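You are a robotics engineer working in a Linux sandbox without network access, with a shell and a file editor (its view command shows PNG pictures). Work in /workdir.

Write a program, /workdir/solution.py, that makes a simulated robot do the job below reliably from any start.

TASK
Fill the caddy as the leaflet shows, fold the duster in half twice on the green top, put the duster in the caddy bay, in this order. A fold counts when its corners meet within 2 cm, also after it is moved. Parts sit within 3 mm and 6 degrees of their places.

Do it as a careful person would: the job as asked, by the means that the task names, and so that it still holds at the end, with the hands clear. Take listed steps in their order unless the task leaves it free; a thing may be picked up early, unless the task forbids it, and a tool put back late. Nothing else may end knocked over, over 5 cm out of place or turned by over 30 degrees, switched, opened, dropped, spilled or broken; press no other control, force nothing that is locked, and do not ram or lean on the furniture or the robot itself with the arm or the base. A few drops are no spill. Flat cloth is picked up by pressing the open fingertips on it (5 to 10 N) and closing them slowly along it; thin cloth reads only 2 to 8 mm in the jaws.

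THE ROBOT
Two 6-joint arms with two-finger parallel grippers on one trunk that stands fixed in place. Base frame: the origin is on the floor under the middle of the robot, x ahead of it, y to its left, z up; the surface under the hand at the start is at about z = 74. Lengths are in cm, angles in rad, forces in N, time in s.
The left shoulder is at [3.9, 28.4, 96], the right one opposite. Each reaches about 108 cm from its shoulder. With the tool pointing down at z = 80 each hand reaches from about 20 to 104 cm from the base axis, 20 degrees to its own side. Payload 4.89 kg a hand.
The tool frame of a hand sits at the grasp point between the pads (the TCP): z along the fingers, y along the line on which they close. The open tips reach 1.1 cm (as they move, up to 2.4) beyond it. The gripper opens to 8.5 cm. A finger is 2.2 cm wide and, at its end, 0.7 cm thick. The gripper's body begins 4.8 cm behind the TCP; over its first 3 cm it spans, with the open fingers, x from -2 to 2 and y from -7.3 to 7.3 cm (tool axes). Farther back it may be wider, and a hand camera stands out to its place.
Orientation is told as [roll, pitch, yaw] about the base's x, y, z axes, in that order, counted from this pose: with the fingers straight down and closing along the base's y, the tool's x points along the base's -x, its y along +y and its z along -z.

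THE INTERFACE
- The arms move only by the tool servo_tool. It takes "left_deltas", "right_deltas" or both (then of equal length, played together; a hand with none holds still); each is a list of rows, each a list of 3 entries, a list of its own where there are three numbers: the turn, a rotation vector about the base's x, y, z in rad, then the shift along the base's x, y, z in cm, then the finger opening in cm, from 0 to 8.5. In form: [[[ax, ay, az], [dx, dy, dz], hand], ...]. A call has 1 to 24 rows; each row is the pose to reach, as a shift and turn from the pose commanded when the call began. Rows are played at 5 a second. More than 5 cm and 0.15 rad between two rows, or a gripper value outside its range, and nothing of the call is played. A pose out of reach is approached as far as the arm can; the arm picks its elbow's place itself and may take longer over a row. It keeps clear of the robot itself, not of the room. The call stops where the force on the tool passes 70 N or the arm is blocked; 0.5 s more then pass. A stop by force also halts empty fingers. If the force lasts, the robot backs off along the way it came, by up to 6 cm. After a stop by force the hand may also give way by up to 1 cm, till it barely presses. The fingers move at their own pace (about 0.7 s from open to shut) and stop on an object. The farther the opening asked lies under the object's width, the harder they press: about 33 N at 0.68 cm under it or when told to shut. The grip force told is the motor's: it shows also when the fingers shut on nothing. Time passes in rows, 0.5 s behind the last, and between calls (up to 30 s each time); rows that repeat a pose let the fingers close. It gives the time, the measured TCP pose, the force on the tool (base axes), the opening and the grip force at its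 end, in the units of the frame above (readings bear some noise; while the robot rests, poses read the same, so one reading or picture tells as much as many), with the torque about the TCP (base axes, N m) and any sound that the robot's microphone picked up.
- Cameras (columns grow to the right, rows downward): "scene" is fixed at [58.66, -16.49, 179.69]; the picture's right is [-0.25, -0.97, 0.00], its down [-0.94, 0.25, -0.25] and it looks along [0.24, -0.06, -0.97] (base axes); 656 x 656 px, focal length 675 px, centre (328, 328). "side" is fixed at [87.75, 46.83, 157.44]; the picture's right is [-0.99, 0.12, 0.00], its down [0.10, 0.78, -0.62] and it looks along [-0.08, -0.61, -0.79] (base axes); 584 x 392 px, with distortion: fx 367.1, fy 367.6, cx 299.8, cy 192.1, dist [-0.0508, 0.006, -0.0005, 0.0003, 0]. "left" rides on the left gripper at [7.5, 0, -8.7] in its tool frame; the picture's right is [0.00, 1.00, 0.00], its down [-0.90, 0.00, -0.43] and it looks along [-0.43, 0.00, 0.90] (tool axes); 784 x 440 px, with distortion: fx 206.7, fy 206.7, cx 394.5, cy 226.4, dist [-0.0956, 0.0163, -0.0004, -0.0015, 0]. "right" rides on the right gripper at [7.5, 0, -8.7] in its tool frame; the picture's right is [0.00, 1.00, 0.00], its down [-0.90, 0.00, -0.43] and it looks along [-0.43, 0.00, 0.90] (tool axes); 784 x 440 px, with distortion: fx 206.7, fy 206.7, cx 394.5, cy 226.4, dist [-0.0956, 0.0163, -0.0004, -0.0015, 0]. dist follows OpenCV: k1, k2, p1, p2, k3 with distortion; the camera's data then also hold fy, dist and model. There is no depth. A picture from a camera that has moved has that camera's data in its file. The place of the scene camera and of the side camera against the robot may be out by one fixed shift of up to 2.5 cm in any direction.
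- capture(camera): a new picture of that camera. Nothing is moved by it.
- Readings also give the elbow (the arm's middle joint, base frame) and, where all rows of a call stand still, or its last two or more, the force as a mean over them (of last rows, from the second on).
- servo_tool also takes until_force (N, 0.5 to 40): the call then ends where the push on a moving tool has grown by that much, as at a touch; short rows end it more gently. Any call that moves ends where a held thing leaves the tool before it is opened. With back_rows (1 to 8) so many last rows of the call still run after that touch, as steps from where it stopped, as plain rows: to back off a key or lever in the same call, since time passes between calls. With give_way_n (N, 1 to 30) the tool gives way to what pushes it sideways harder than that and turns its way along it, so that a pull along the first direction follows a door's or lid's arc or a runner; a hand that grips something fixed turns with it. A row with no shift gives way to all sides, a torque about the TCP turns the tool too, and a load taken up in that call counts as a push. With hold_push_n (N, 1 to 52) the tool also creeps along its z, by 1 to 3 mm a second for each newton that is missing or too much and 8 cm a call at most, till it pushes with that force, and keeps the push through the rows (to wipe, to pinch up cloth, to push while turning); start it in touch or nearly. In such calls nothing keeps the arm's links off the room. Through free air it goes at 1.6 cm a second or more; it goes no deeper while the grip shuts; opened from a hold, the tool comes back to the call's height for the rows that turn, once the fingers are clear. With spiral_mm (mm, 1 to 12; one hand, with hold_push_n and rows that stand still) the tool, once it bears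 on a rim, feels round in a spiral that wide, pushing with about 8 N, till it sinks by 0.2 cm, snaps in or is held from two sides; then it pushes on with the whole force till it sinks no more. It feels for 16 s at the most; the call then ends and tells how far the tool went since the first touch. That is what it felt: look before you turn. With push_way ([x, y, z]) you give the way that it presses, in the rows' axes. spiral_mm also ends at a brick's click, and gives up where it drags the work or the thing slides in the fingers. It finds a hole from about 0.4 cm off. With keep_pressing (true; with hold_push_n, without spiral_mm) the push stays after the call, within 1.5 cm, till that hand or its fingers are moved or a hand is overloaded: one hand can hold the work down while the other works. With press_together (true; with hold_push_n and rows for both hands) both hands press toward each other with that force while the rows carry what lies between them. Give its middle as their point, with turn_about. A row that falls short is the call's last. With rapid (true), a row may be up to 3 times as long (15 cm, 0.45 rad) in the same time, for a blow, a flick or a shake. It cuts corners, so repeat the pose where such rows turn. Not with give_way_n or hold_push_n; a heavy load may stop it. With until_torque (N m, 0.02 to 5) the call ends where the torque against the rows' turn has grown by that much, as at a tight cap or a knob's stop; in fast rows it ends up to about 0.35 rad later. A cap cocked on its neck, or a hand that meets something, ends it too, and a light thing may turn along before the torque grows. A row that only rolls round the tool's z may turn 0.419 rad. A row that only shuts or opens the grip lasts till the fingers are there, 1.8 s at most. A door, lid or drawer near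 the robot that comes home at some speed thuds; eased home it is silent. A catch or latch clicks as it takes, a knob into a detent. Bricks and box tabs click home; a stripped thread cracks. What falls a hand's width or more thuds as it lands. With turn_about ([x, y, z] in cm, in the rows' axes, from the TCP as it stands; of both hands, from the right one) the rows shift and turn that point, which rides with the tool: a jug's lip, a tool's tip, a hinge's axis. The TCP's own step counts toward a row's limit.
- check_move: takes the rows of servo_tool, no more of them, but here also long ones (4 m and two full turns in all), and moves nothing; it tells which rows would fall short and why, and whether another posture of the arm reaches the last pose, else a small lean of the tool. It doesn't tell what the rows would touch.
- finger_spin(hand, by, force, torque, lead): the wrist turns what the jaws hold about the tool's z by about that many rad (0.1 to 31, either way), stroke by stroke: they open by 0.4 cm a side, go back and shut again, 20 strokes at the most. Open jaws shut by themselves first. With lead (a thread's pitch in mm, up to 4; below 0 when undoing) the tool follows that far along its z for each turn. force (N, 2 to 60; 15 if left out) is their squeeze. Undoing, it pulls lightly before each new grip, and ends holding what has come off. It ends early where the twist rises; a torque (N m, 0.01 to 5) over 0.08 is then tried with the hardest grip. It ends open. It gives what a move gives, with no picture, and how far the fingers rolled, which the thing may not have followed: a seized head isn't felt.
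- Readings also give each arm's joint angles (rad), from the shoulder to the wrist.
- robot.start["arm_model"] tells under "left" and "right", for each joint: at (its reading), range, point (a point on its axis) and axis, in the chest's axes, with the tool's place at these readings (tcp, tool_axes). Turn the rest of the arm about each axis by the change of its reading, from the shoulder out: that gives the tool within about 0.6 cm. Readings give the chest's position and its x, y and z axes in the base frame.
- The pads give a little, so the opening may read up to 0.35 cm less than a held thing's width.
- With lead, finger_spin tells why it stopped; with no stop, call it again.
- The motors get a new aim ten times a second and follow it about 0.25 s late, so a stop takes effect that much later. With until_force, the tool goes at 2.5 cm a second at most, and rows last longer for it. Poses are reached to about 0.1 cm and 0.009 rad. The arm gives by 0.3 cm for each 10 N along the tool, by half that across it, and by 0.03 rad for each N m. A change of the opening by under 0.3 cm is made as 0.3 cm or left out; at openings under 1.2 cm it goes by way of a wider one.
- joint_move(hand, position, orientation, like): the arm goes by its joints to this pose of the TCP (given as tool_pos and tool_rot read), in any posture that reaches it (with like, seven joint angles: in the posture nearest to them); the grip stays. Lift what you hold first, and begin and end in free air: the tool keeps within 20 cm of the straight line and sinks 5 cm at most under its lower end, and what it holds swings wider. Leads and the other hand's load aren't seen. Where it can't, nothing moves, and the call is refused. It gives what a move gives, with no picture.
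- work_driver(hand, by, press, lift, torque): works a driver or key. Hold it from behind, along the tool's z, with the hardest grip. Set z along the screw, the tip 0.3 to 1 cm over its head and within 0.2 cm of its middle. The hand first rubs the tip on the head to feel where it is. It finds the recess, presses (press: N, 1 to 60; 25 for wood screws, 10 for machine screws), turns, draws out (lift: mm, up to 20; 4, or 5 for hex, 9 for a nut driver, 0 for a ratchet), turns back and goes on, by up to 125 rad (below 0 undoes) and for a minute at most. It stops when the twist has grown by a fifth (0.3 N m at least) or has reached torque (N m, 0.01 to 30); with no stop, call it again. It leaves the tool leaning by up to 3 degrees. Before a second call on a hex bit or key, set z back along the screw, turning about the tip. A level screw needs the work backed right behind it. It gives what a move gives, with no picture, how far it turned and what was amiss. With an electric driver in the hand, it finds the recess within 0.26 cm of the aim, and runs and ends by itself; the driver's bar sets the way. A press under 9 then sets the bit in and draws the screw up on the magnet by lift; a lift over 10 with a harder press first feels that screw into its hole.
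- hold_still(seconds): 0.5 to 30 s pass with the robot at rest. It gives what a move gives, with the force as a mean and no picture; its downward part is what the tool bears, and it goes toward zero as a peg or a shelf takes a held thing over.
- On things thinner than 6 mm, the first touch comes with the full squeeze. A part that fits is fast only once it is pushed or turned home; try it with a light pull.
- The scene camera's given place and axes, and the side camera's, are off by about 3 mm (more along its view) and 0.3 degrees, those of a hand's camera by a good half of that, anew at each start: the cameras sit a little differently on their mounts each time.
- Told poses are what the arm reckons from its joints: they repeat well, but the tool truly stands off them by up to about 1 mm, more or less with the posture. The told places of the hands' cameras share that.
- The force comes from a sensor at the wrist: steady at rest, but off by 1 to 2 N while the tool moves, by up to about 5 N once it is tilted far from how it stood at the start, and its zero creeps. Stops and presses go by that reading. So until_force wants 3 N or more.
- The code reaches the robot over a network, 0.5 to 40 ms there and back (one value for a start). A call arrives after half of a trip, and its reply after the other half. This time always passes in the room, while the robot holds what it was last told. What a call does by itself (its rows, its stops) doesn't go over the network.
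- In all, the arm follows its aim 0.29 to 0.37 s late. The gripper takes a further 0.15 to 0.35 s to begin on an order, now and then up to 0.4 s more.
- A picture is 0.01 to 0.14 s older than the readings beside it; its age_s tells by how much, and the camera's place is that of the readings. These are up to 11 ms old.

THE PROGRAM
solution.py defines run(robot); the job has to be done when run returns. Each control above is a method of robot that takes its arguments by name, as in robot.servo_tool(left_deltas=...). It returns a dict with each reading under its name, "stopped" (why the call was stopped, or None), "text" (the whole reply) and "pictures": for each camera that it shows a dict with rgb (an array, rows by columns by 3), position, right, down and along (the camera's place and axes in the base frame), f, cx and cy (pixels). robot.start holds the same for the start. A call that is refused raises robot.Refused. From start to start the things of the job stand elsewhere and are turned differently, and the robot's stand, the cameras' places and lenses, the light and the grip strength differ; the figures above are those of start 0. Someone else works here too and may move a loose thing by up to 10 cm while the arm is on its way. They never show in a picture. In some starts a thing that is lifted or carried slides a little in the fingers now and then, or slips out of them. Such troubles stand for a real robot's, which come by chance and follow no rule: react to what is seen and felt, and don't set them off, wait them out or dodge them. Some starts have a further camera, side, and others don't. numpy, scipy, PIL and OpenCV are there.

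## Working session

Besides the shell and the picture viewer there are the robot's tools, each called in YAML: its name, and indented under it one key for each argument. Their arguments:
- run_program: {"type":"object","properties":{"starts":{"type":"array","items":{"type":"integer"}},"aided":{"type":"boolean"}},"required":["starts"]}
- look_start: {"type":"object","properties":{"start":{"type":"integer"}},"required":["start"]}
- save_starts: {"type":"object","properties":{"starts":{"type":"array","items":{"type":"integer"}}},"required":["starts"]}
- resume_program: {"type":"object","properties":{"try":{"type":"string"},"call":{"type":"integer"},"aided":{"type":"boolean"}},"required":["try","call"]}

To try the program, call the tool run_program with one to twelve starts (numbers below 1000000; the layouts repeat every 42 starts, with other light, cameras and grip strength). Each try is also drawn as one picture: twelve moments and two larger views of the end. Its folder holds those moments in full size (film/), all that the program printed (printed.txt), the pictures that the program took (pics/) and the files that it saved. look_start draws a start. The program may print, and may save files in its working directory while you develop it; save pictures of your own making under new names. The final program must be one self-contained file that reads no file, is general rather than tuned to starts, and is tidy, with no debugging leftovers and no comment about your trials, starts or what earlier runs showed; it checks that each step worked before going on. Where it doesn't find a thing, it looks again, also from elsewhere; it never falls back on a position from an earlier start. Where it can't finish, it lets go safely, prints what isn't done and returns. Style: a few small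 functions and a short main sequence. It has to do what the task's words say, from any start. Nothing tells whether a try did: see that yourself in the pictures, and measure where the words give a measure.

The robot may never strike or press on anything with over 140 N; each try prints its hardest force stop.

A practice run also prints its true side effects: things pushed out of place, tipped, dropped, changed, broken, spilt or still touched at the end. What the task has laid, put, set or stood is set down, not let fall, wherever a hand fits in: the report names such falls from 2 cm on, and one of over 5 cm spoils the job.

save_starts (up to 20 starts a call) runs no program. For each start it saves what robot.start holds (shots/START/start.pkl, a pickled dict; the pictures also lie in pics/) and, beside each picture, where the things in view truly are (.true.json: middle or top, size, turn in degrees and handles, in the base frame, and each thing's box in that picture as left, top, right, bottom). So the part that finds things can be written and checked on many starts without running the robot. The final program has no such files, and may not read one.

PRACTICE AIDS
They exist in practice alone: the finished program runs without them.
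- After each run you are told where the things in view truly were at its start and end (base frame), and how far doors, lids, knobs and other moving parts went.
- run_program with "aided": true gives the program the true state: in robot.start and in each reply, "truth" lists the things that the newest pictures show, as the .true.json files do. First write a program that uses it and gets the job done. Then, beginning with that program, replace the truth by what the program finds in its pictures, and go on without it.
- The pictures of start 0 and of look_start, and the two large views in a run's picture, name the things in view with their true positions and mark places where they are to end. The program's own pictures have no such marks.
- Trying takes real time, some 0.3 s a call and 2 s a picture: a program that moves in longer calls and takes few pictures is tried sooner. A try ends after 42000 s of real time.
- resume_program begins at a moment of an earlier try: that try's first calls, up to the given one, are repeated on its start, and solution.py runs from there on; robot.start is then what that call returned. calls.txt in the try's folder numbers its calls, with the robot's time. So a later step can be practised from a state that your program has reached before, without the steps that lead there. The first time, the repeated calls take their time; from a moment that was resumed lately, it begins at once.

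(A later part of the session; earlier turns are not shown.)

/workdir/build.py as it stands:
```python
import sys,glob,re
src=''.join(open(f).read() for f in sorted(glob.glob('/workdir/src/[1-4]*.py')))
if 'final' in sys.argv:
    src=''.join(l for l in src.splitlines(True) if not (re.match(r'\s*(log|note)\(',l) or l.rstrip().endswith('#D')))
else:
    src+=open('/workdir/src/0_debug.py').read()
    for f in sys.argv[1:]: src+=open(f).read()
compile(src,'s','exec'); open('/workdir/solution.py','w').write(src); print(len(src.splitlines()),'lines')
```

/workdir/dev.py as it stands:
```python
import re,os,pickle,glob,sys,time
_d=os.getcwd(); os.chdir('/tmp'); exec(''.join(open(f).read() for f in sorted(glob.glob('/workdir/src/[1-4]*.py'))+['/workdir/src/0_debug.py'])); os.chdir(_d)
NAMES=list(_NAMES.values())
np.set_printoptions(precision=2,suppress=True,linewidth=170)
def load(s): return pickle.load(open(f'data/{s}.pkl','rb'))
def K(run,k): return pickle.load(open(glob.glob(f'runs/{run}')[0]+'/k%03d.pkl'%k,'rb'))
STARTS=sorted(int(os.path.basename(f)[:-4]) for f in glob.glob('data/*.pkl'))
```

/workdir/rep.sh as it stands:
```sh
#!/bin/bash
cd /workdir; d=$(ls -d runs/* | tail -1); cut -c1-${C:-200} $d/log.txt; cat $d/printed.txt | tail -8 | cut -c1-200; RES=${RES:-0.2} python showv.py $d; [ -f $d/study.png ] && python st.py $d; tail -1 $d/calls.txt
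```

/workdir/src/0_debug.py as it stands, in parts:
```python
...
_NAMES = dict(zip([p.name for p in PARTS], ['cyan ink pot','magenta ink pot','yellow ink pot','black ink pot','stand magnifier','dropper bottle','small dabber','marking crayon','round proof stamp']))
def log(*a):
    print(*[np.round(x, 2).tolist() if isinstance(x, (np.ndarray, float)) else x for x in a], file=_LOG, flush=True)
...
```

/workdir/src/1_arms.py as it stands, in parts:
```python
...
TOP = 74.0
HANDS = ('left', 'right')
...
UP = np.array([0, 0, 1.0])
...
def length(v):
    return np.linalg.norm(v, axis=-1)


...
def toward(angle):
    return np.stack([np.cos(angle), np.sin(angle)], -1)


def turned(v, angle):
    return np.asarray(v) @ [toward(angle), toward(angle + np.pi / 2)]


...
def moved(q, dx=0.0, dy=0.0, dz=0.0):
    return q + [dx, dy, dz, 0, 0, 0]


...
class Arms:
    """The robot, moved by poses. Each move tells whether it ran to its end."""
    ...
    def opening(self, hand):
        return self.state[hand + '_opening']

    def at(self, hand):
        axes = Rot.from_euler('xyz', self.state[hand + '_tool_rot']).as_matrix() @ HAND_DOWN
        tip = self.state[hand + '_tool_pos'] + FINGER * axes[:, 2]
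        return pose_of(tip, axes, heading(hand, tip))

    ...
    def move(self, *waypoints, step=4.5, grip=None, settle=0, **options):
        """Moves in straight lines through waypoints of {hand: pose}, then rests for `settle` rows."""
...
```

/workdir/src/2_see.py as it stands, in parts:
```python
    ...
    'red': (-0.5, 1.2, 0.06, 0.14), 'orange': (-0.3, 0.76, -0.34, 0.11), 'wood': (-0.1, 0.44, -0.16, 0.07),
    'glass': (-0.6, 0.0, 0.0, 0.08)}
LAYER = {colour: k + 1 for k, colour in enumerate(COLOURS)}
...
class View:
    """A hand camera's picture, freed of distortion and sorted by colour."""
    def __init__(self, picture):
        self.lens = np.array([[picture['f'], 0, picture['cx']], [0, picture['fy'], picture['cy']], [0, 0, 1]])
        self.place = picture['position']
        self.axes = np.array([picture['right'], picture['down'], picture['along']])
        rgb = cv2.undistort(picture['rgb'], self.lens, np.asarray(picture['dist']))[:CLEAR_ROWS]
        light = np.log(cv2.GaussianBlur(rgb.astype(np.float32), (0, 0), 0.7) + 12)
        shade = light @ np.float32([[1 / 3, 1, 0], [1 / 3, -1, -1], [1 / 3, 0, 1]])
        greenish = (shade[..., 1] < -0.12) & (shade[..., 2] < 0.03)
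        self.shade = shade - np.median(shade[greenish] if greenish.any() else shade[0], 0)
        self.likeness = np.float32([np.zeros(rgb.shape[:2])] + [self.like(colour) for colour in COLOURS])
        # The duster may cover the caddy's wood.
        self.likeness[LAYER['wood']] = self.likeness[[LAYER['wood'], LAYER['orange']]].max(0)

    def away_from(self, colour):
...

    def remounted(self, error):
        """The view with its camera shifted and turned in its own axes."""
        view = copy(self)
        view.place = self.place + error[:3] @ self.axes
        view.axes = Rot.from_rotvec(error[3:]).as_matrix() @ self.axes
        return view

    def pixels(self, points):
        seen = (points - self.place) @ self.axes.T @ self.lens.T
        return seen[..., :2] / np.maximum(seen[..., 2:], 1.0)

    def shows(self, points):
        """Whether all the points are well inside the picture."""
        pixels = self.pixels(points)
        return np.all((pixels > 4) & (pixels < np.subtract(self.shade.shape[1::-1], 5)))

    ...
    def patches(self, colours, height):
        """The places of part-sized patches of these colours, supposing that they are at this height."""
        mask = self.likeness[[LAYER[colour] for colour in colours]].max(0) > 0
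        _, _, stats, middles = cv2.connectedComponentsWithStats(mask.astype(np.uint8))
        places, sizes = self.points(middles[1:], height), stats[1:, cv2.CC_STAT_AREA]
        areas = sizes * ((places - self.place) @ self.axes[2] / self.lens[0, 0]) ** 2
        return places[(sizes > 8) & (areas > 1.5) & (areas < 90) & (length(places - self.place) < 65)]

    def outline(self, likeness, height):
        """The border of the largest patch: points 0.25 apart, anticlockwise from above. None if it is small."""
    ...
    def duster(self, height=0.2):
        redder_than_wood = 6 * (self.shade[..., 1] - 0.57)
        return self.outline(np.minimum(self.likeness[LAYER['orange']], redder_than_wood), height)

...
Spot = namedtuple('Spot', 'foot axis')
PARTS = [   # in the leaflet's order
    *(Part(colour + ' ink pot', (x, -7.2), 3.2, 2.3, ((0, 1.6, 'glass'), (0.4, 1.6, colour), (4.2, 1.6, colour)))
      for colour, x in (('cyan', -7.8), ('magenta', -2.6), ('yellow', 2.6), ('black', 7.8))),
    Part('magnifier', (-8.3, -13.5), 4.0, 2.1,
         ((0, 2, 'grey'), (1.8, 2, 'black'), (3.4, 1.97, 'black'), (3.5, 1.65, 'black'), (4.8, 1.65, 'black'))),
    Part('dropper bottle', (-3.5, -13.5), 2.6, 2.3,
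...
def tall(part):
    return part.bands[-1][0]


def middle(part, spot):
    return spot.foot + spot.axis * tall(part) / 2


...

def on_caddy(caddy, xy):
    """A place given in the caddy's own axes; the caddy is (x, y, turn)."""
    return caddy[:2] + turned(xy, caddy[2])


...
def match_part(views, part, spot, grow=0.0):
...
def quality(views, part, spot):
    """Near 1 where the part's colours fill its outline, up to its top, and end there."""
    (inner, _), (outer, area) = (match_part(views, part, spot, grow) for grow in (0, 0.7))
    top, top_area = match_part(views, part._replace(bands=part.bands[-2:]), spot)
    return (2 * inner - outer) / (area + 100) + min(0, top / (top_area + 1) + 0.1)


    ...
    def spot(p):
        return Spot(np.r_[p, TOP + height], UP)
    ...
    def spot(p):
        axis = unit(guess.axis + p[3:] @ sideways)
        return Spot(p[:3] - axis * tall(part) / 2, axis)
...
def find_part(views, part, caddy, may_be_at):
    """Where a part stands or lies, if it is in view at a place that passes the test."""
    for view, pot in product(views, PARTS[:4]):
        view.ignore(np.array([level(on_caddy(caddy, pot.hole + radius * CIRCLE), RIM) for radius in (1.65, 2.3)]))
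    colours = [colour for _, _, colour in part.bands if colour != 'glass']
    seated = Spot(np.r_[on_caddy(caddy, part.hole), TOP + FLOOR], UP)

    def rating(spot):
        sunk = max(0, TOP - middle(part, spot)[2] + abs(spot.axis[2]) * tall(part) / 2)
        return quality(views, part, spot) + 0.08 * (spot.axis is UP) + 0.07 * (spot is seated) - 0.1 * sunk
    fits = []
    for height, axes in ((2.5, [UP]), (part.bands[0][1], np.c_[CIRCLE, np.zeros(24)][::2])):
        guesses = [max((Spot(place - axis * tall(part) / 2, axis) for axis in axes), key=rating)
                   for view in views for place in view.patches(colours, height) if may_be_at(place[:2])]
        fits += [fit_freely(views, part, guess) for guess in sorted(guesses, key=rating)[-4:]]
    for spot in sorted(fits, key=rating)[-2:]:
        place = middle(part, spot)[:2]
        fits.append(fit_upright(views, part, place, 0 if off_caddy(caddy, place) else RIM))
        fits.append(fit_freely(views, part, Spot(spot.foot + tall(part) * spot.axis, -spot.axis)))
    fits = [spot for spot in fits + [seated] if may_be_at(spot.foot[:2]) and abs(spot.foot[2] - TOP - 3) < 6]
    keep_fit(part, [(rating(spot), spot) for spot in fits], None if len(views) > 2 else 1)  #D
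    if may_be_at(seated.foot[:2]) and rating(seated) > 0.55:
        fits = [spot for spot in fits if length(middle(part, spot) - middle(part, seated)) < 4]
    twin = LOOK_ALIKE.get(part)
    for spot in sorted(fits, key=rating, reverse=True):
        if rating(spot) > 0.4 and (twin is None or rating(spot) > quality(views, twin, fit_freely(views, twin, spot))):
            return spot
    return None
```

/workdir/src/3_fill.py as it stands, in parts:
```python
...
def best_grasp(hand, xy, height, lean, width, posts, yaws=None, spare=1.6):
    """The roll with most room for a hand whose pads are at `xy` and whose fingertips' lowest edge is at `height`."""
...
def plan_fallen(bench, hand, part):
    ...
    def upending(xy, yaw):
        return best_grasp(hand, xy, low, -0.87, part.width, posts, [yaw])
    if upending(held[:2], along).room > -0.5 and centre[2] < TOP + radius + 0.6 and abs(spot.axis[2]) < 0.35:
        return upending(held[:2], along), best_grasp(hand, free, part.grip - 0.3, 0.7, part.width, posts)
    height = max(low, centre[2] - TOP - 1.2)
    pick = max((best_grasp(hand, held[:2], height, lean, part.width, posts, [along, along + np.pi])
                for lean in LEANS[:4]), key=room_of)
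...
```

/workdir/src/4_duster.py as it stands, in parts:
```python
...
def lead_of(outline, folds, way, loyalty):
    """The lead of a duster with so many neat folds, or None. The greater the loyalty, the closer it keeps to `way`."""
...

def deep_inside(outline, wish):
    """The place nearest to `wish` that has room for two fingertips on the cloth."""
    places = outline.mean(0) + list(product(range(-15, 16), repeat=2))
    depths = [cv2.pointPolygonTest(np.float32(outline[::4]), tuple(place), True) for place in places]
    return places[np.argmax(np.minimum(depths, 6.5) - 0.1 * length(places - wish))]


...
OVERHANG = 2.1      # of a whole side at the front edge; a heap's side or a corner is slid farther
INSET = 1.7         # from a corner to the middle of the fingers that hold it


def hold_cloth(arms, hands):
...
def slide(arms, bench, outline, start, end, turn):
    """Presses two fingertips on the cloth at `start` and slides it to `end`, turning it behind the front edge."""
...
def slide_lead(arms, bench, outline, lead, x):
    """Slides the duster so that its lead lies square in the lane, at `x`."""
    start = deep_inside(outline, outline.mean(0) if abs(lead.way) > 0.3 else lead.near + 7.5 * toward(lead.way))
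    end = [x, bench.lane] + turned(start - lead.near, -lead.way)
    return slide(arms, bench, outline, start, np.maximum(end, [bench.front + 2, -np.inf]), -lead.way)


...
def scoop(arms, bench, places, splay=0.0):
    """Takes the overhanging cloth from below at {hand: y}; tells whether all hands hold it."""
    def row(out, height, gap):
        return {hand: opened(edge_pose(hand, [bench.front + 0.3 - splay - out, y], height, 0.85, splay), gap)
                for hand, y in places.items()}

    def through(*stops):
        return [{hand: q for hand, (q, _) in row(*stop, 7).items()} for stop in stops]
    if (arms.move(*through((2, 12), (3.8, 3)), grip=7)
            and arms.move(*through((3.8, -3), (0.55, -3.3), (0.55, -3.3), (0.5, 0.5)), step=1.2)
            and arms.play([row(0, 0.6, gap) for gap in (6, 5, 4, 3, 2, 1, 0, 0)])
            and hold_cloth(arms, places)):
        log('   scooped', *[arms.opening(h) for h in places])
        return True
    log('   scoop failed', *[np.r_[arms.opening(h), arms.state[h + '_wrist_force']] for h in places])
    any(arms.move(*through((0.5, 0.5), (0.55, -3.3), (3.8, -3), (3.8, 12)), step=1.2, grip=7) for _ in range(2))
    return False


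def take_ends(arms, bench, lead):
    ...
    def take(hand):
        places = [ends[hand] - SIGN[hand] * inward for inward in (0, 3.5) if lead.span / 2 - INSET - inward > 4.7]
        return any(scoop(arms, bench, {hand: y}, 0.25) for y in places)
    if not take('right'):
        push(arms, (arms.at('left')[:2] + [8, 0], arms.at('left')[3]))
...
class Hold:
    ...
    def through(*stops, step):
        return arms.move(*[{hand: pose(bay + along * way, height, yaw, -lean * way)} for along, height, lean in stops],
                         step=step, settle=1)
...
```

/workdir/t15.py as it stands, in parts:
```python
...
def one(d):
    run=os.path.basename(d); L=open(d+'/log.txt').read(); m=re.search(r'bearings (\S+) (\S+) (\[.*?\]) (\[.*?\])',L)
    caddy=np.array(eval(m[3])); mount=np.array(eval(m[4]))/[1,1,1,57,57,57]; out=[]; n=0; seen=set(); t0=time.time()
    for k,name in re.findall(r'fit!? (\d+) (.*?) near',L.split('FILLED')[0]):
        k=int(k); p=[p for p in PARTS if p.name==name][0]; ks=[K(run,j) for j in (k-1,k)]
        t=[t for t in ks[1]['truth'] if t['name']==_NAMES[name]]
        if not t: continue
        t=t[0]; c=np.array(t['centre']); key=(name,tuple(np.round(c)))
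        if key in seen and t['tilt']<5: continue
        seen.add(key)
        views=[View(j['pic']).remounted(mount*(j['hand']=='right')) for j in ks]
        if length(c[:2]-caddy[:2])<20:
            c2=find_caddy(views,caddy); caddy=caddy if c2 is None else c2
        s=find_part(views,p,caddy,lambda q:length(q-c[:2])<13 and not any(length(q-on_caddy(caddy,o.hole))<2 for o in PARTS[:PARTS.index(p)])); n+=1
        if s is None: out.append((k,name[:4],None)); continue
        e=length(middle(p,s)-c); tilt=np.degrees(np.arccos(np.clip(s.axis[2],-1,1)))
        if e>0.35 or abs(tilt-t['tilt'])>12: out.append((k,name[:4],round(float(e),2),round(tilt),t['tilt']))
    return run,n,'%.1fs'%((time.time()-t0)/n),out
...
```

```bash
cd /workdir && grep "fit" runs/0[2-4]*/log.txt | grep "pot near" | awk '$NF>20' | awk '{print $1,$3,$4,$NF}' | tr '\n' ';'; cat > t19.py <<'E'
exec(open('dev.py').read())
from multiprocessing import Pool
jobs=[]
for d in sorted(glob.glob('runs/0[2-4]*')):
    if not os.path.exists(d+'/log.txt'): continue
    L=open(d+'/log.txt').read(); m=re.search(r'bearings (\S+) (\S+) (\[.*?\]) (\[.*?\])',L)
    if not m: continue
    for k,name,tilt in re.findall(r'fit!? (\d+) (.*?pot) near.* (\d+)\n',L):
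        if int(tilt)>20: jobs.append((os.path.basename(d),int(k),name,np.array(eval(m[3])),np.array(eval(m[4]))/[1,1,1,57,57,57]))
def one(j):
    run,k,name,caddy,mount=j; p=[p for p in PARTS if p.name==name][0]; ks=[K(run,j) for j in (k-1,k)]
    t=[t for t in ks[1]['truth'] if t['name']==_NAMES[name]][0]; c=np.array(t['centre'])
    views=[View(j['pic']).remounted(mount*(j['hand']=='right')) for j in ks]
    s=find_part(views,p,caddy,lambda q:length(q-c[:2])<13)
    r=sorted(_T['rated'],key=lambda x:-x[0]); out=[]
    for q,sp in r:
        if all(sp.axis@o[1]<0.8 for o in out): out.append((q,sp.axis,length(middle(p,sp)-c)))
    return run[:3],k,name[:4],t['tilt'],' '.join('%.2f %s %.1f |'%(q,str(np.round(a,1).tolist()).replace(' ',''),e) for q,a,e in out[:3])
with Pool(2) as P:
    for r in P.map(one,jobs,1): print(*r)
E
python t19.py
```

```text
runs/031_start18/log.txt: 54 yellow 44;runs/031_start18/log.txt: 56 yellow 90;runs/031_start18/log.txt: 58 yellow 90;runs/031_start18/log.txt: 60 yellow 90;runs/031_start18/log.txt: 62 yellow 90;runs/031_start18/log.txt: 65 yellow 90;runs/031_start18/log.txt: 71 yellow 90;runs/031_start18/log.txt: 73 yellow 90;runs/042_start19/log.txt: 13 cyan 90;runs/042_start19/log.txt: 15 cyan 90;runs/042_start19/log.txt: 17 cyan 90;runs/042_start19/log.txt: 19 cyan 90;runs/042_start19/log.txt: 21 cyan 90;runs/042_start19/log.txt: 24 cyan 90;runs/042_start19/log.txt: 30 cyan 90;runs/042_start19/log.txt: 32 cyan 180;031 54 yell 44 0.55 [0.0,0.0,1.0] 1.2 | 0.52 [-0.6,-0.1,0.8] 0.2 | 0.46 [0.7,-0.5,0.4] 0.3 |
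031 56 yell 90 0.76 [0.0,0.0,1.0] 0.8 | 0.71 [-0.0,1.0,0.2] 0.6 | 0.67 [0.0,-1.0,-0.1] 0.3 |
031 58 yell 90 0.75 [0.0,0.0,1.0] 0.7 | 0.72 [0.0,0.9,0.5] 0.4 | 0.67 [-0.1,-1.0,-0.1] 0.1 |
031 60 yell 90 0.73 [0.0,0.0,1.0] 0.7 | 0.73 [0.5,0.8,0.4] 0.4 | 0.70 [-0.6,-0.8,-0.1] 0.0 |
031 62 yell 90 0.76 [0.8,0.5,0.3] 0.3 | 0.75 [-0.9,-0.5,-0.1] 0.1 | 0.71 [0.0,0.0,1.0] 0.7 |
031 65 yell 90 
031 71 yell 90 0.76 [0.8,0.5,0.3] 0.3 | 0.74 [-0.9,-0.5,-0.1] 0.1 | 0.71 [0.0,0.0,1.0] 0.7 |
031 73 yell 90 0.76 [0.8,0.5,0.3] 0.4 | 0.75 [-0.9,-0.5,-0.1] 0.2 | 0.70 [0.0,0.0,1.0] 0.7 |
042 13 cyan 90 0.66 [0.9,-0.4,-0.1] 0.7 | 0.65 [0.0,0.0,1.0] 0.9 | 0.62 [-0.9,0.5,0.0] 0.3 |
042 15 cyan 90 0.73 [0.0,0.0,1.0] 0.7 | 0.69 [0.9,-0.5,0.2] 0.7 | 0.64 [-0.9,0.5,-0.1] 0.2 |
042 17 cyan 90 0.71 [0.0,0.0,1.0] 0.7 | 0.66 [0.9,-0.2,0.4] 0.4 | 0.65 [-0.9,0.3,-0.1] 0.3 |
042 19 cyan 90 0.69 [0.0,0.0,1.0] 0.8 | 0.69 [-1.0,-0.1,-0.1] 0.1 | 0.69 [1.0,0.1,0.3] 0.5 |
042 21 cyan 90 0.71 [0.0,0.0,1.0] 0.7 | 0.70 [-1.0,-0.2,-0.1] 0.1 | 0.69 [0.9,0.3,0.3] 0.3 |
042 24 cyan 90 0.43 [0.9,-0.4,0.2] 1.1 | 0.38 [-0.9,0.4,-0.0] 0.9 | 0.26 [0.4,0.3,0.9] 1.7 |
042 30 cyan 90 0.71 [0.0,0.0,1.0] 0.7 | 0.71 [-0.9,-0.3,-0.1] 0.1 | 0.68 [0.9,0.4,0.3] 0.4 |
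042 32 cyan 180 -0.32 [0.0,0.0,1.0] 0.1 |
```

```bash
cd /workdir && grep -A4 "right pick" runs/042_start19/log.txt | cut -c1-100; cat > sub.py <<'E'
def sub(p, *pairs):
    s=open('/workdir/src/'+p).read()
    for a,b in pairs:
        assert s.count(a)==1,(p,a,s.count(a))
        s=s.replace(a,b)
    open('/workdir/src/'+p,'w').write(s)
E
python - <<'E'
from sub import sub
sub('2_see.py',
("    'glass': (-0.6, 0.0, 0.0, 0.08)}","    'steel': (-0.6, 0.0, 0.0, 0.08)}"),
("(0, 1.6, 'glass')","(0, 1.6, 'steel')"),("colour != 'glass'","colour != 'steel'"),
("""        # The duster may cover the caddy's wood.
        self.likeness[LAYER['wood']] = self.likeness[[LAYER['wood'], LAYER['orange']]].max(0)
""","""        self.likeness[LAYER['wood']] = self.like_any(['wood', 'orange'])    # the duster may cover it
        mirrored_top = np.minimum(self.like_any(['steel']), 0.2)
        self.likeness[LAYER['steel']] = np.maximum(mirrored_top, self.like_any(['grey', 'white']))
"""),
("""    def remounted(self, error):""","""    def like_any(self, colours):
        return self.likeness[[LAYER[colour] for colour in colours]].max(0)

    def remounted(self, error):"""),
("""        mask = self.likeness[[LAYER[colour] for colour in colours]].max(0) > 0
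        _, _, stats, middles = cv2.connectedComponentsWithStats(mask.astype(np.uint8))
""","""        _, _, stats, middles = cv2.connectedComponentsWithStats(np.uint8(self.like_any(colours) > 0))
"""),
("""        sunk = max(0, TOP - middle(part, spot)[2] + abs(spot.axis[2]) * tall(part) / 2)
        return quality(views, part, spot) + 0.08 * (spot.axis is UP) + 0.07 * (spot is seated) - 0.1 * sunk
""","""        height = middle(part, spot)[2] - TOP
        sunk = max(0, abs(spot.axis[2]) * tall(part) / 2 - height)
        rests = spot.axis is UP or (abs(spot.axis[2]) < 0.2 and abs(height - part.bands[0][1]) < 0.4)
        return quality(views, part, spot) + 0.08 * rests + 0.07 * (spot is seated) - 0.1 * sunk
"""),
("((2.5, [UP]),","((2.5, [UP, -UP]),"),
)
E
python t19.py
```

```text
   right pick 0.6 [78.85, -9.7, 74.3, 0.37, 0.0, 0.0] 0.0 3.2 aside [58.04, -8.0, 74.3, -0.26, 0.0, 
   stopped in row 6 (right hand): the held thing left the tool; the comma
  fit! 32 cyan ink pot near -0.32 [59.33, -8.34, 74.0] True err [-0.17, 0.06, 0.0] 180
  fit! 36 cyan ink pot far 0.3 [61.52, -9.08, 79.45] [-0.35, 0.19, -0.92] err [1.3, -0.28, 1.42] 180
  fit! 40 cyan ink pot far -0.1 [60.21, -7.89, 73.95] [0.4, -0.1, 0.91] err [1.55, 0.3, -0.23] 180
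031 54 yell 44 0.55 [0.0,0.0,1.0] 1.2 | 0.52 [-0.6,-0.1,0.8] 0.2 | 0.45 [0.7,-0.5,0.4] 0.3 |
031 56 yell 90 0.85 [0.0,-1.0,-0.1] 0.1 | 0.79 [-0.0,1.0,0.2] 0.6 | 0.76 [0.0,0.0,1.0] 0.7 |
031 58 yell 90 0.86 [-0.1,-1.0,-0.1] 0.1 | 0.75 [0.0,0.0,1.0] 0.7 | 0.72 [0.0,0.9,0.4] 0.4 |
031 60 yell 90 0.89 [-0.6,-0.8,-0.1] 0.1 | 0.73 [0.0,0.0,1.0] 0.8 | 0.72 [0.5,0.8,0.4] 0.4 |
031 62 yell 90 0.90 [-0.9,-0.5,-0.1] 0.1 | 0.75 [0.8,0.5,0.3] 0.3 | 0.71 [0.0,0.0,1.0] 0.7 |
031 65 yell 90 
031 71 yell 90 0.90 [-0.9,-0.5,-0.1] 0.1 | 0.75 [0.8,0.5,0.3] 0.3 | 0.70 [0.0,0.0,1.0] 0.7 |
031 73 yell 90 0.91 [-0.9,-0.5,-0.1] 0.1 | 0.76 [0.8,0.5,0.3] 0.4 | 0.70 [0.0,0.0,1.0] 0.8 |
042 13 cyan 90 0.77 [-0.9,0.5,-0.1] 0.1 | 0.72 [0.9,-0.4,0.1] 0.5 | 0.66 [-0.3,-0.5,0.8] 0.5 |
042 15 cyan 90 0.81 [-0.9,0.5,-0.2] 0.2 | 0.77 [0.9,-0.5,0.2] 0.7 | 0.73 [0.0,0.0,1.0] 0.7 |
042 17 cyan 90 0.83 [-1.0,0.3,-0.1] 0.3 | 0.76 [0.9,-0.2,0.2] 0.7 | 0.71 [0.0,0.0,1.0] 0.8 |
042 19 cyan 90 0.86 [-1.0,-0.1,-0.1] 0.1 | 0.70 [0.0,0.0,1.0] 0.7 | 0.69 [1.0,0.1,0.3] 0.5 |
042 21 cyan 90 0.87 [-1.0,-0.2,-0.1] 0.0 | 0.71 [0.0,0.0,1.0] 0.7 | 0.70 [0.9,0.3,0.3] 0.3 |
042 24 cyan 90 0.49 [0.9,-0.4,0.1] 1.9 | 0.46 [-0.9,0.4,0.0] 1.7 | 0.26 [0.3,0.4,0.9] 2.0 |
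042 30 cyan 90 0.87 [-0.9,-0.3,-0.1] 0.1 | 0.70 [0.0,0.0,1.0] 0.7 | 0.68 [0.9,0.4,0.3] 0.4 |
042 32 cyan 180 0.13 [0.2,0.2,-1.0] 0.4 | -0.32 [0.0,0.0,1.0] 0.1 |
```

```bash
cd /workdir && cat > t20.py <<'E'
exec(open('dev.py').read())
p=PARTS[0]; mount=np.array([0.02,0.13,-0.19,0.1,-0.13,0.01])/[1,1,1,57,57,57]
for ks in ((31,32),(33,34,35,36)):
    views=[View(K('042_start19',k)['pic']).remounted(mount*(K('042_start19',k)['hand']=='right')) for k in ks]
    s=Spot(np.array([59.5,-8.4,78.2]),-UP)
    for v in views:
        u,w=v.pixels(s.foot).astype(int)
        if v.shows(s.foot[None]): print(v.shade[w,u],v.likeness[[LAYER[c] for c in('grey','white','steel')],w,u])
    print(quality(views,p,s),[match_part(views,p,s,g) for g in(0,.7)],match_part(views,p._replace(bands=p.bands[-2:]),s))
E
python t20.py
```

```text
[0.23 0.2  0.16] [0.97 1.   1.  ]
[0.47 0.19 0.17] [0.56 1.   1.  ]
0.34814431258282674 [array([2029.14, 2714.  ]), array([-906.27, 5456.  ])] [-1649.64  2555.  ]
[0.63 0.2  0.18] [-0.01  0.74  0.74]
0.42967386959232845 [array([ 395.76, 1195.  ]), array([-900.24, 2223.  ])] [-463.16 1161.  ]
```

```bash
cd /workdir && python - <<'E'
from sub import sub
sub('2_see.py',
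("""    return (2 * inner - outer) / (area + 100) + min(0, top / (top_area + 1) + 0.1)
""","""    return (2 * inner - outer) / (area + 100) + min(0, top / (top_area + 1) + (0.7 if on_its_head(spot) else 0.1))
"""),
("""def on_caddy(caddy, xy):""","""def on_its_head(spot):
    return spot.axis[2] < -0.9


def on_caddy(caddy, xy):"""))
sub('3_fill.py',
("""        return best_grasp(hand, xy, low, -0.87, part.width, posts, [yaw])
""","""        return best_grasp(hand, xy, low, -0.87, part.width, posts, [yaw])
    if on_its_head(spot):
        return (best_grasp(hand, centre[:2], low, -0.87, part.width, posts),
                best_grasp(hand, free, low, 0.7, part.width, posts))
"""))
E
python t19.py | tail -1; python t15.py runs/042_start{8,10,11,12,13,16,17} runs/039_start* runs/037*; grep -n "far" runs/042_start*/log.txt | grep "fit!" | grep -v start19 | cut -c1-150 | head
```

```text
042 32 cyan 180 0.92 [0.1,0.0,-1.0] 0.1 | -0.32 [0.0,0.0,1.0] 0.1 |
042_start8 18 0.7s []
042_start10 19 0.8s []
042_start11 20 0.7s []
042_start12 18 0.8s []
042_start13 18 0.7s []
042_start16 21 0.8s []
042_start17 23 0.8s []
039_start1 21 0.9s []
039_start14 18 0.7s [(26, 'blac', None)]
039_start15 19 0.7s []
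039_start18 19 0.8s []
039_start2 18 0.8s []
039_start4 20 0.7s [(26, 'blac', None)]
039_start5 19 0.7s []
039_start6 18 0.8s []
037_start17 21 0.7s [(31, 'cray', 0.39, 77, 90), (33, 'cray', 0.47, 77, 90), (35, 'cray', 0.41, 75, 90), (37, 'cray', 0.44, 76, 90), (39, 'cray', 0.4, 76, 90), (41, 'cray', 0.31, 72, 90)]
runs/042_start10/log.txt:4:  fit! 17 cyan ink pot far 0.53 [61.21, -22.17, 74.0] True err [-0.09, 0.03, 0.0] 0
runs/042_start10/log.txt:5:  fit! 17 magenta ink pot far 0.78 [92.91, -15.96, 75.08] [-0.36, -0.04, 0.93] err [-0.94, -0.35, 0.94] 0
runs/042_start10/log.txt:10:  fit! 17 dabber far 0.4 [77.52, -25.6, 72.3] [-0.19, 0.06, 0.98] err [-0.07, -0.04, -1.76] 0
runs/042_start10/log.txt:11:  fit! 17 crayon far 0.71 [73.23, -15.63, 75.48] [-0.15, -0.15, 0.98] err [-0.32, -0.38, 1.43] 0
runs/042_start11/log.txt:8:  fit! 9 dabber far 0.7 [93.8, 9.18, 74.45] [-0.5, -0.07, 0.86] err [-1.11, -0.19, 0.09] 0
runs/042_start11/log.txt:9:  fit! 9 crayon far 0.69 [80.08, -10.8, 74.33] [-0.14, -0.1, 0.99] err [-0.25, -0.02, 0.3] 0
runs/042_start12/log.txt:8:  fit! 9 dabber far 0.74 [82.27, -9.72, 74.0] True err [-0.13, -0.62, 0.0] 0
runs/042_start13/log.txt:8:  fit! 9 dabber far 0.52 [79.75, -5.96, 73.43] [-0.11, 0.27, 0.96] err [-0.02, 0.44, -0.68] 0
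runs/042_start8/log.txt:4:  fit! 9 yellow ink pot far 0.27 [68.58, -26.68, 74.0] True err [-0.32, 0.12, 0.0] 0
runs/042_start8/log.txt:8:  fit! 9 dabber far 0.59 [87.65, -11.0, 72.84] [-0.35, -0.11, 0.93] err [-0.65, 0.01, -1.34] 0
```

```bash
cd /workdir && grep -h " 2[468] black" runs/039_start{14,4}/log.txt | cut -c1-150; sed -n '223,240p' runs/042_start8/calls.txt | tr '\n' ';'; ls runs/042_start8/film | tr '\n' ' '; ls runs/042_start8/pics | sed -n '1,3p'; ls runs/042_start8/pics | wc -l; cat pv.py | head -20
```

```text
  fit! 26 black ink pot near 0.47 [91.39, -25.11, 74.84] [-0.01, -0.01, 1.0] err [26.07, 1.28, 0.84] 0
  fit! 26 black ink pot near 0.49 [88.95, -6.06, 74.73] [-0.05, 0.02, 1.0] err [18.64, -9.82, 0.73] 0
223 422.0 s capture;224 425.6 s servo_tool;225 429.0 s servo_tool;226 430.3 s servo_tool;227 431.8 s servo_tool;228 433.7 s servo_tool;229 438.7 s servo_tool;230 440.1 s servo_tool;231 441.8 s servo_tool;232 443.3 s servo_tool;233 444.5 s servo_tool;234 446.0 s servo_tool;235 447.3 s servo_tool;236 448.6 s servo_tool;237 452.5 s servo_tool;238 456.0 s servo_tool;239 456.0 s capture;240 459.6 s servo_tool;00_0s.png 01_39s.png 02_67s.png 03_106s.png 04_154s.png 05_218s.png 06_274s.png 07_391s.png 08_540s.png 09_703s.png 10_784s.png 11_871s.png 000_left.json
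000_left.png
000_right.json
204
exec(open('dev.py').read())
ims=[]
for a in sys.argv[1:]:
    run,ks=a.split(':')
    for k in map(int,ks.split(',')):
        d=K(run,k); v=View(d['pic'])
        im=cv2.undistort(d['pic']['rgb'],v.lens,np.asarray(d['pic']['dist']))[:CLEAR_ROWS,:,::-1].copy()

        cv2.putText(im,f'{run} {k}',(3,14),0,.5,(0,255,255)); ims.append(im)
ims+=[ims[0]*0]*(len(ims)%2)
im=np.vstack([np.hstack(ims[i:i+2]) for i in range(0,len(ims),2)]); f=float(os.environ.get('F',0.7))
cv2.imwrite('v/m.png',cv2.resize(im,None,fx=f,fy=f,interpolation=cv2.INTER_AREA))
```

```bash
cd /workdir && python - <<'E'
from sub import sub
sub('4_duster.py',
('''def deep_inside(outline, wish):
    """The place nearest to `wish` that has room for two fingertips on the cloth."""
    places = outline.mean(0) + list(product(range(-15, 16), repeat=2))
''','''def deep_inside(outline, wish, least_y=-np.inf):
    """The place nearest to `wish` that has room for two fingertips on the cloth."""
    places = np.maximum(outline.mean(0) + list(product(range(-15, 16), repeat=2)), [-np.inf, least_y])
'''),
("""INSET = 1.7         # from a corner to the middle of the fingers that hold it
""","""INSET = 1.7         # from a corner to the middle of the fingers that hold it
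APART = 5.5         # the least distance from fingers that pin the cloth to those that take it
"""),
("""    start = deep_inside(outline, outline.mean(0) if abs(lead.way) > 0.3 else lead.near + 7.5 * toward(lead.way))
""","""    wish = outline.mean(0) if abs(lead.way) > 0.3 else lead.near + 7.5 * toward(lead.way)
    stays_pinned = x < bench.front and not lead.whole
    start = deep_inside(outline, wish, lead.near[1] - lead.span / 2 + INSET + APART + 1.5 if stays_pinned else -np.inf)
"""),
("""    if (arms.move(*through((2, 12), (3.8, 3)), grip=7)
            and arms.move(*through((3.8, -3), (0.55, -3.3), (0.55, -3.3), (0.5, 0.5)), step=1.2)
""","""    way_out = through((0.5, 0.5), (0.55, -3.3), (3.8, -3), (3.8, 12))
    if not (arms.move(*through((2, 12), (3.8, 3)), grip=7) and arms.move(way_out[2], step=0.5, until_force=20)):
        way_out = way_out[-1:]
    elif (arms.move(*through((0.55, -3.3), (0.55, -3.3), (0.5, 0.5)), step=1.2)
"""),
("""    any(arms.move(*through((0.5, 0.5), (0.55, -3.3), (3.8, -3), (3.8, 12)), step=1.2, grip=7) for _ in range(2))
""","""    if not arms.move(*way_out, step=1.2, grip=7):
        arms.move(*way_out, step=1.2, grip=7)
"""),
("""        return any(scoop(arms, bench, {hand: y}, 0.25) for y in places)
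""","""        other = arms.at(HANDS[hand == 'left'])
        return any(scoop(arms, bench, {hand: y}, 0.25) for y in places if abs(y - other[1]) > APART)
"""),
)
E
cat > t21.py <<'E'
exec(open('dev.py').read())
o=View(K('042_start8',63)['pic']).duster(); lead=lead_of(o,0,0,30); print(lead)
for ly in (-np.inf, lead.near[1]-lead.span/2+INSET+APART+1.5):
    s=deep_inside(o,lead.near+7.5*toward(lead.way),ly); print(turned(s-lead.near,-lead.way),cv2.pointPolygonTest(np.float32(o),tuple(s),True), -(lead.span/2-INSET))
E
python t21.py; cat x3.py; grep -n FILLED runs/042_start8/log.txt; sed -n '201,205p' runs/042_start8/calls.txt; head -1 runs/042_start8/log.txt
```

```text
Lead(near=array([59.67,  1.61]), way=np.float64(0.05002754055843717), span=np.float64(14.843904361687033), whole=np.False_)
[ 5.65 -1.44] 5.699137734766253 -5.721952180843516
[3.77 1.09] 4.056956231834942 -5.721952180843516

def run(robot):
    arms, bench = Arms(robot), Bench()
    here = arms.at('right')[:2]
    bench.front, bench.caddy, bench.duster = min([(56, [83.9, -47.7, -1.536], [71.6, 15.8]), (61, [91.1, -37.8, -3.054], [85.6, 31.9]), (51, [71.0, -52.5, 3.14], [75.7, 19.8])], key=lambda c: length(on_caddy(np.array(c[1]), PARTS[-1].hole) - here))
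    bench.caddy, bench.duster = np.array(bench.caddy), np.array(bench.duster)
    bench.lane = max(2, on_caddy(bench.caddy, CADDY_CORNERS)[:, 1].max() + 24)
    log('FILLED', bench.front)
    try:
        stow_duster(arms, bench)
        log('DONE', arms.state['t'])
    except Stuck as trouble:
        print('Not done:', trouble)
41:FILLED 378.1
201 378.1 s servo_tool
202 378.1 s capture
203 381.1 s servo_tool
204 384.1 s servo_tool
205 384.1 s capture
bearings 56.07 55.96 [82.26, -54.55, -1.51] [-0.23, 0.17, -0.5, 0.05, 0.21, -0.12]
```

```bash
cd /workdir && cat > x4.py <<'E'

def run(robot):
    arms = Arms(robot)
    print(arms.at('left').round(2), arms.at('right').round(2), arms.opening('left'))
    arms.move({'right': moved(arms.at('right'), dz=-6)}, step=0.4, until_force=5)
    print(arms.at('left').round(2), arms.at('right').round(2), arms.state['left_wrist_force'], arms.state['right_wrist_force'], arms.state['right_wrist_torque'])
    for c in ('left', 'right', 'scene'):
        cv2.imwrite('my_%s.png' % c, robot.capture(camera=c)['pictures'][c]['rgb'][:, :, ::-1])
E
python build.py x4.py
```

```text
1164 lines
```

resume_program:
  try: "042_start8"
  call: 229

```text
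start 8: the program ran to its end; ended at 440 s after 4 calls; force stops 0; side effects: proof cloth is still touched; picture: runs/043_start8/film.png
truly, at the start (base frame, cm): caddy middle [82.4, -54.6, 75.1], turned -85.0 degrees; cyan ink pot middle [90.4, -34.5, 76.1], turned -45.0 degrees; magenta ink pot middle [91.6, 5.4, 76.1], turned 38.0 degrees; yellow ink pot middle [68.9, -26.8, 76.1], turned 134.0 degrees; black ink pot middle [83.8, -19.8, 76.1], turned -70.0 degrees; stand magnifier middle [67.8, -15.5, 76.4], turned 70.0 degrees; dropper bottle middle [81.9, -6.5, 77.5], turned 37.0 degrees; small dabber middle [87.4, -11.3, 76.6], turned 85.0 degrees; round proof stamp middle [90.6, -6.2, 76.5], turned 80.0 degrees; marking crayon middle [74.6, -8.9, 76.3], turned 17.0 degrees; duster middle [79.0, 24.3, 76.2], its own corners [[81.0, 23.0, 74.1], [83.8, 19.7, 75.8], [69.5, 27.7, 74.1], [80.0, 35.4, 74.1]], 22% lying open; green top top [92.0, -10.0, 74.0], turned -90.0 degrees; caddy bay top [88.4, -54.1, 74.8], turned -85.0 degrees
truly, at the end (base frame, cm): caddy middle [82.8, -54.5, 75.1], turned -86.0 degrees; cyan ink pot middle [75.0, -47.3, 76.9], turned 3.0 degrees; magenta ink pot middle [75.4, -52.5, 76.9], turned -33.0 degrees; yellow ink pot middle [75.8, -57.6, 76.9], turned 88.0 degrees; black ink pot middle [76.2, -62.7, 76.9], turned -125.0 degrees; stand magnifier middle [68.7, -47.2, 77.2], turned 46.0 degrees; dropper bottle middle [69.1, -52.0, 78.3], turned -81.0 degrees; small dabber middle [69.3, -55.8, 77.4], turned 16.0 degrees; round proof stamp middle [70.0, -63.9, 77.3], turned 33.0 degrees; marking crayon middle [69.6, -59.4, 77.1], turned -90.0 degrees; duster middle [58.6, 1.8, 74.0], its own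 corners [[58.1, 3.7, 74.1], [62.3, 4.9, 76.0], [56.0, -3.0, 68.7], [55.6, 4.9, 66.2]], 18% lying open; green top top [92.0, -10.0, 74.0], turned -90.0 degrees; caddy bay top [88.8, -54.0, 74.8], turned -86.0 degrees
[ 5.849e+01  1.120e+00  7.107e+01 -1.590e+00  4.000e-02  4.000e-02] [55.39 -3.77 80.87  1.67  0.89  0.28] 7.85
[ 5.840e+01  7.900e-01  7.142e+01 -1.590e+00  3.000e-02  2.000e-02] [55.61 -3.81 81.31  1.67  0.93  0.29] [-6.6, 5.5, -0.1] [5.7, -3.7, 13.2] [0.04, -0.6, -0.16]
```

```bash
cd /workdir && python - <<'E'
import cv2,numpy as np,glob
d='runs/043_start8/'
a=[cv2.resize(cv2.imread(d+'my_%s.png'%c),(588,330)) for c in('left','right')]
f=sorted(glob.glob(d+'film/*.png'))[-1]; b=cv2.imread(f); print(b.shape)
s=cv2.imread(d+'my_scene.png'); print(s.shape)
b=cv2.resize(b,None,fx=400/b.shape[0],fy=400/b.shape[0]); s=cv2.resize(s,None,fx=400/s.shape[0],fy=400/s.shape[0])
r=np.hstack([b,s]); r=cv2.resize(r,(1176,int(400*1176/r.shape[1])))
cv2.imwrite('v/m.png',np.vstack([np.hstack(a),r]))
E
```

```text
(400, 640, 3)
(656, 656, 3)
```

View /workdir/v/m.png

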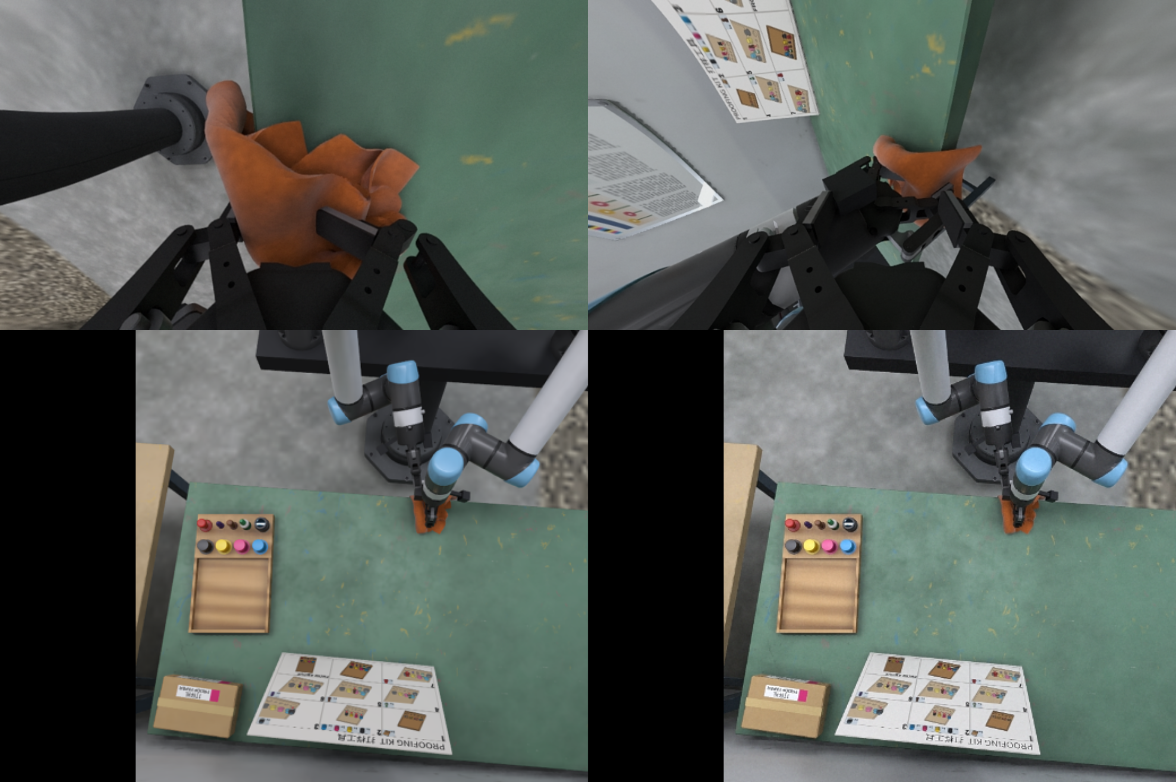

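```bash
cd /workdir && python - <<'E'
from sub import sub
sub('4_duster.py',
('''def deep_inside(outline, wish, least_y=-np.inf):
    """The place nearest to `wish` that has room for two fingertips on the cloth."""
    places = np.maximum(outline.mean(0) + list(product(range(-15, 16), repeat=2)), [-np.inf, least_y])
''','''def deep_inside(outline, wish, least=-np.inf):
    """The place nearest to `wish`, with no less x and y than `least`, that has room for two fingertips on the cloth."""
    places = np.maximum(outline.mean(0) + list(product(range(-15, 16), repeat=2)), least)
'''),
("APART = 5.5 ","APART = 7.5 "),
("""    wish = outline.mean(0) if abs(lead.way) > 0.3 else lead.near + 7.5 * toward(lead.way)
    stays_pinned = x < bench.front and not lead.whole
    start = deep_inside(outline, wish, lead.near[1] - lead.span / 2 + INSET + APART + 1.5 if stays_pinned else -np.inf)
    end = [x, bench.lane] + turned(start - lead.near, -lead.way)
    return slide(arms, bench, outline, start, np.maximum(end, [bench.front + 2, -np.inf]), -lead.way)
""","""    shape = turned(outline - lead.near, -lead.way)
    stays_pinned = x < bench.front and not lead.whole
    least = [bench.front + 4 - x, APART + 0.7 + INSET - lead.span / 2 if stays_pinned else -np.inf]
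    pin = deep_inside(shape, shape.mean(0) if abs(lead.way) > 0.3 else [7.5, 0], least)
    return slide(arms, bench, outline, lead.near + turned(pin, lead.way), [x, bench.lane] + pin, -lead.way)
"""))
E
python build.py; grep -h "slid" runs/042*/log.txt | grep False | awk '{print int($5)}' | sort -n | uniq -c | tr '\n' ';'; grep -c round runs/042*/log.txt | tr '\n' ' '
```

```text
1156 lines
      1 13;      2 14;      4 15;      1 16;      1 17;      1 18;      4 19;      5 20;      1 21;      1 23;      2 24;      1 25;      1 26;      1 27;      2 28;runs/042_start10/log.txt:9 runs/042_start11/log.txt:7 runs/042_start12/log.txt:9 runs/042_start13/log.txt:8 runs/042_start16/log.txt:11 runs/042_start17/log.txt:6 runs/042_start19/log.txt:0 runs/042_start8/log.txt:9 
```

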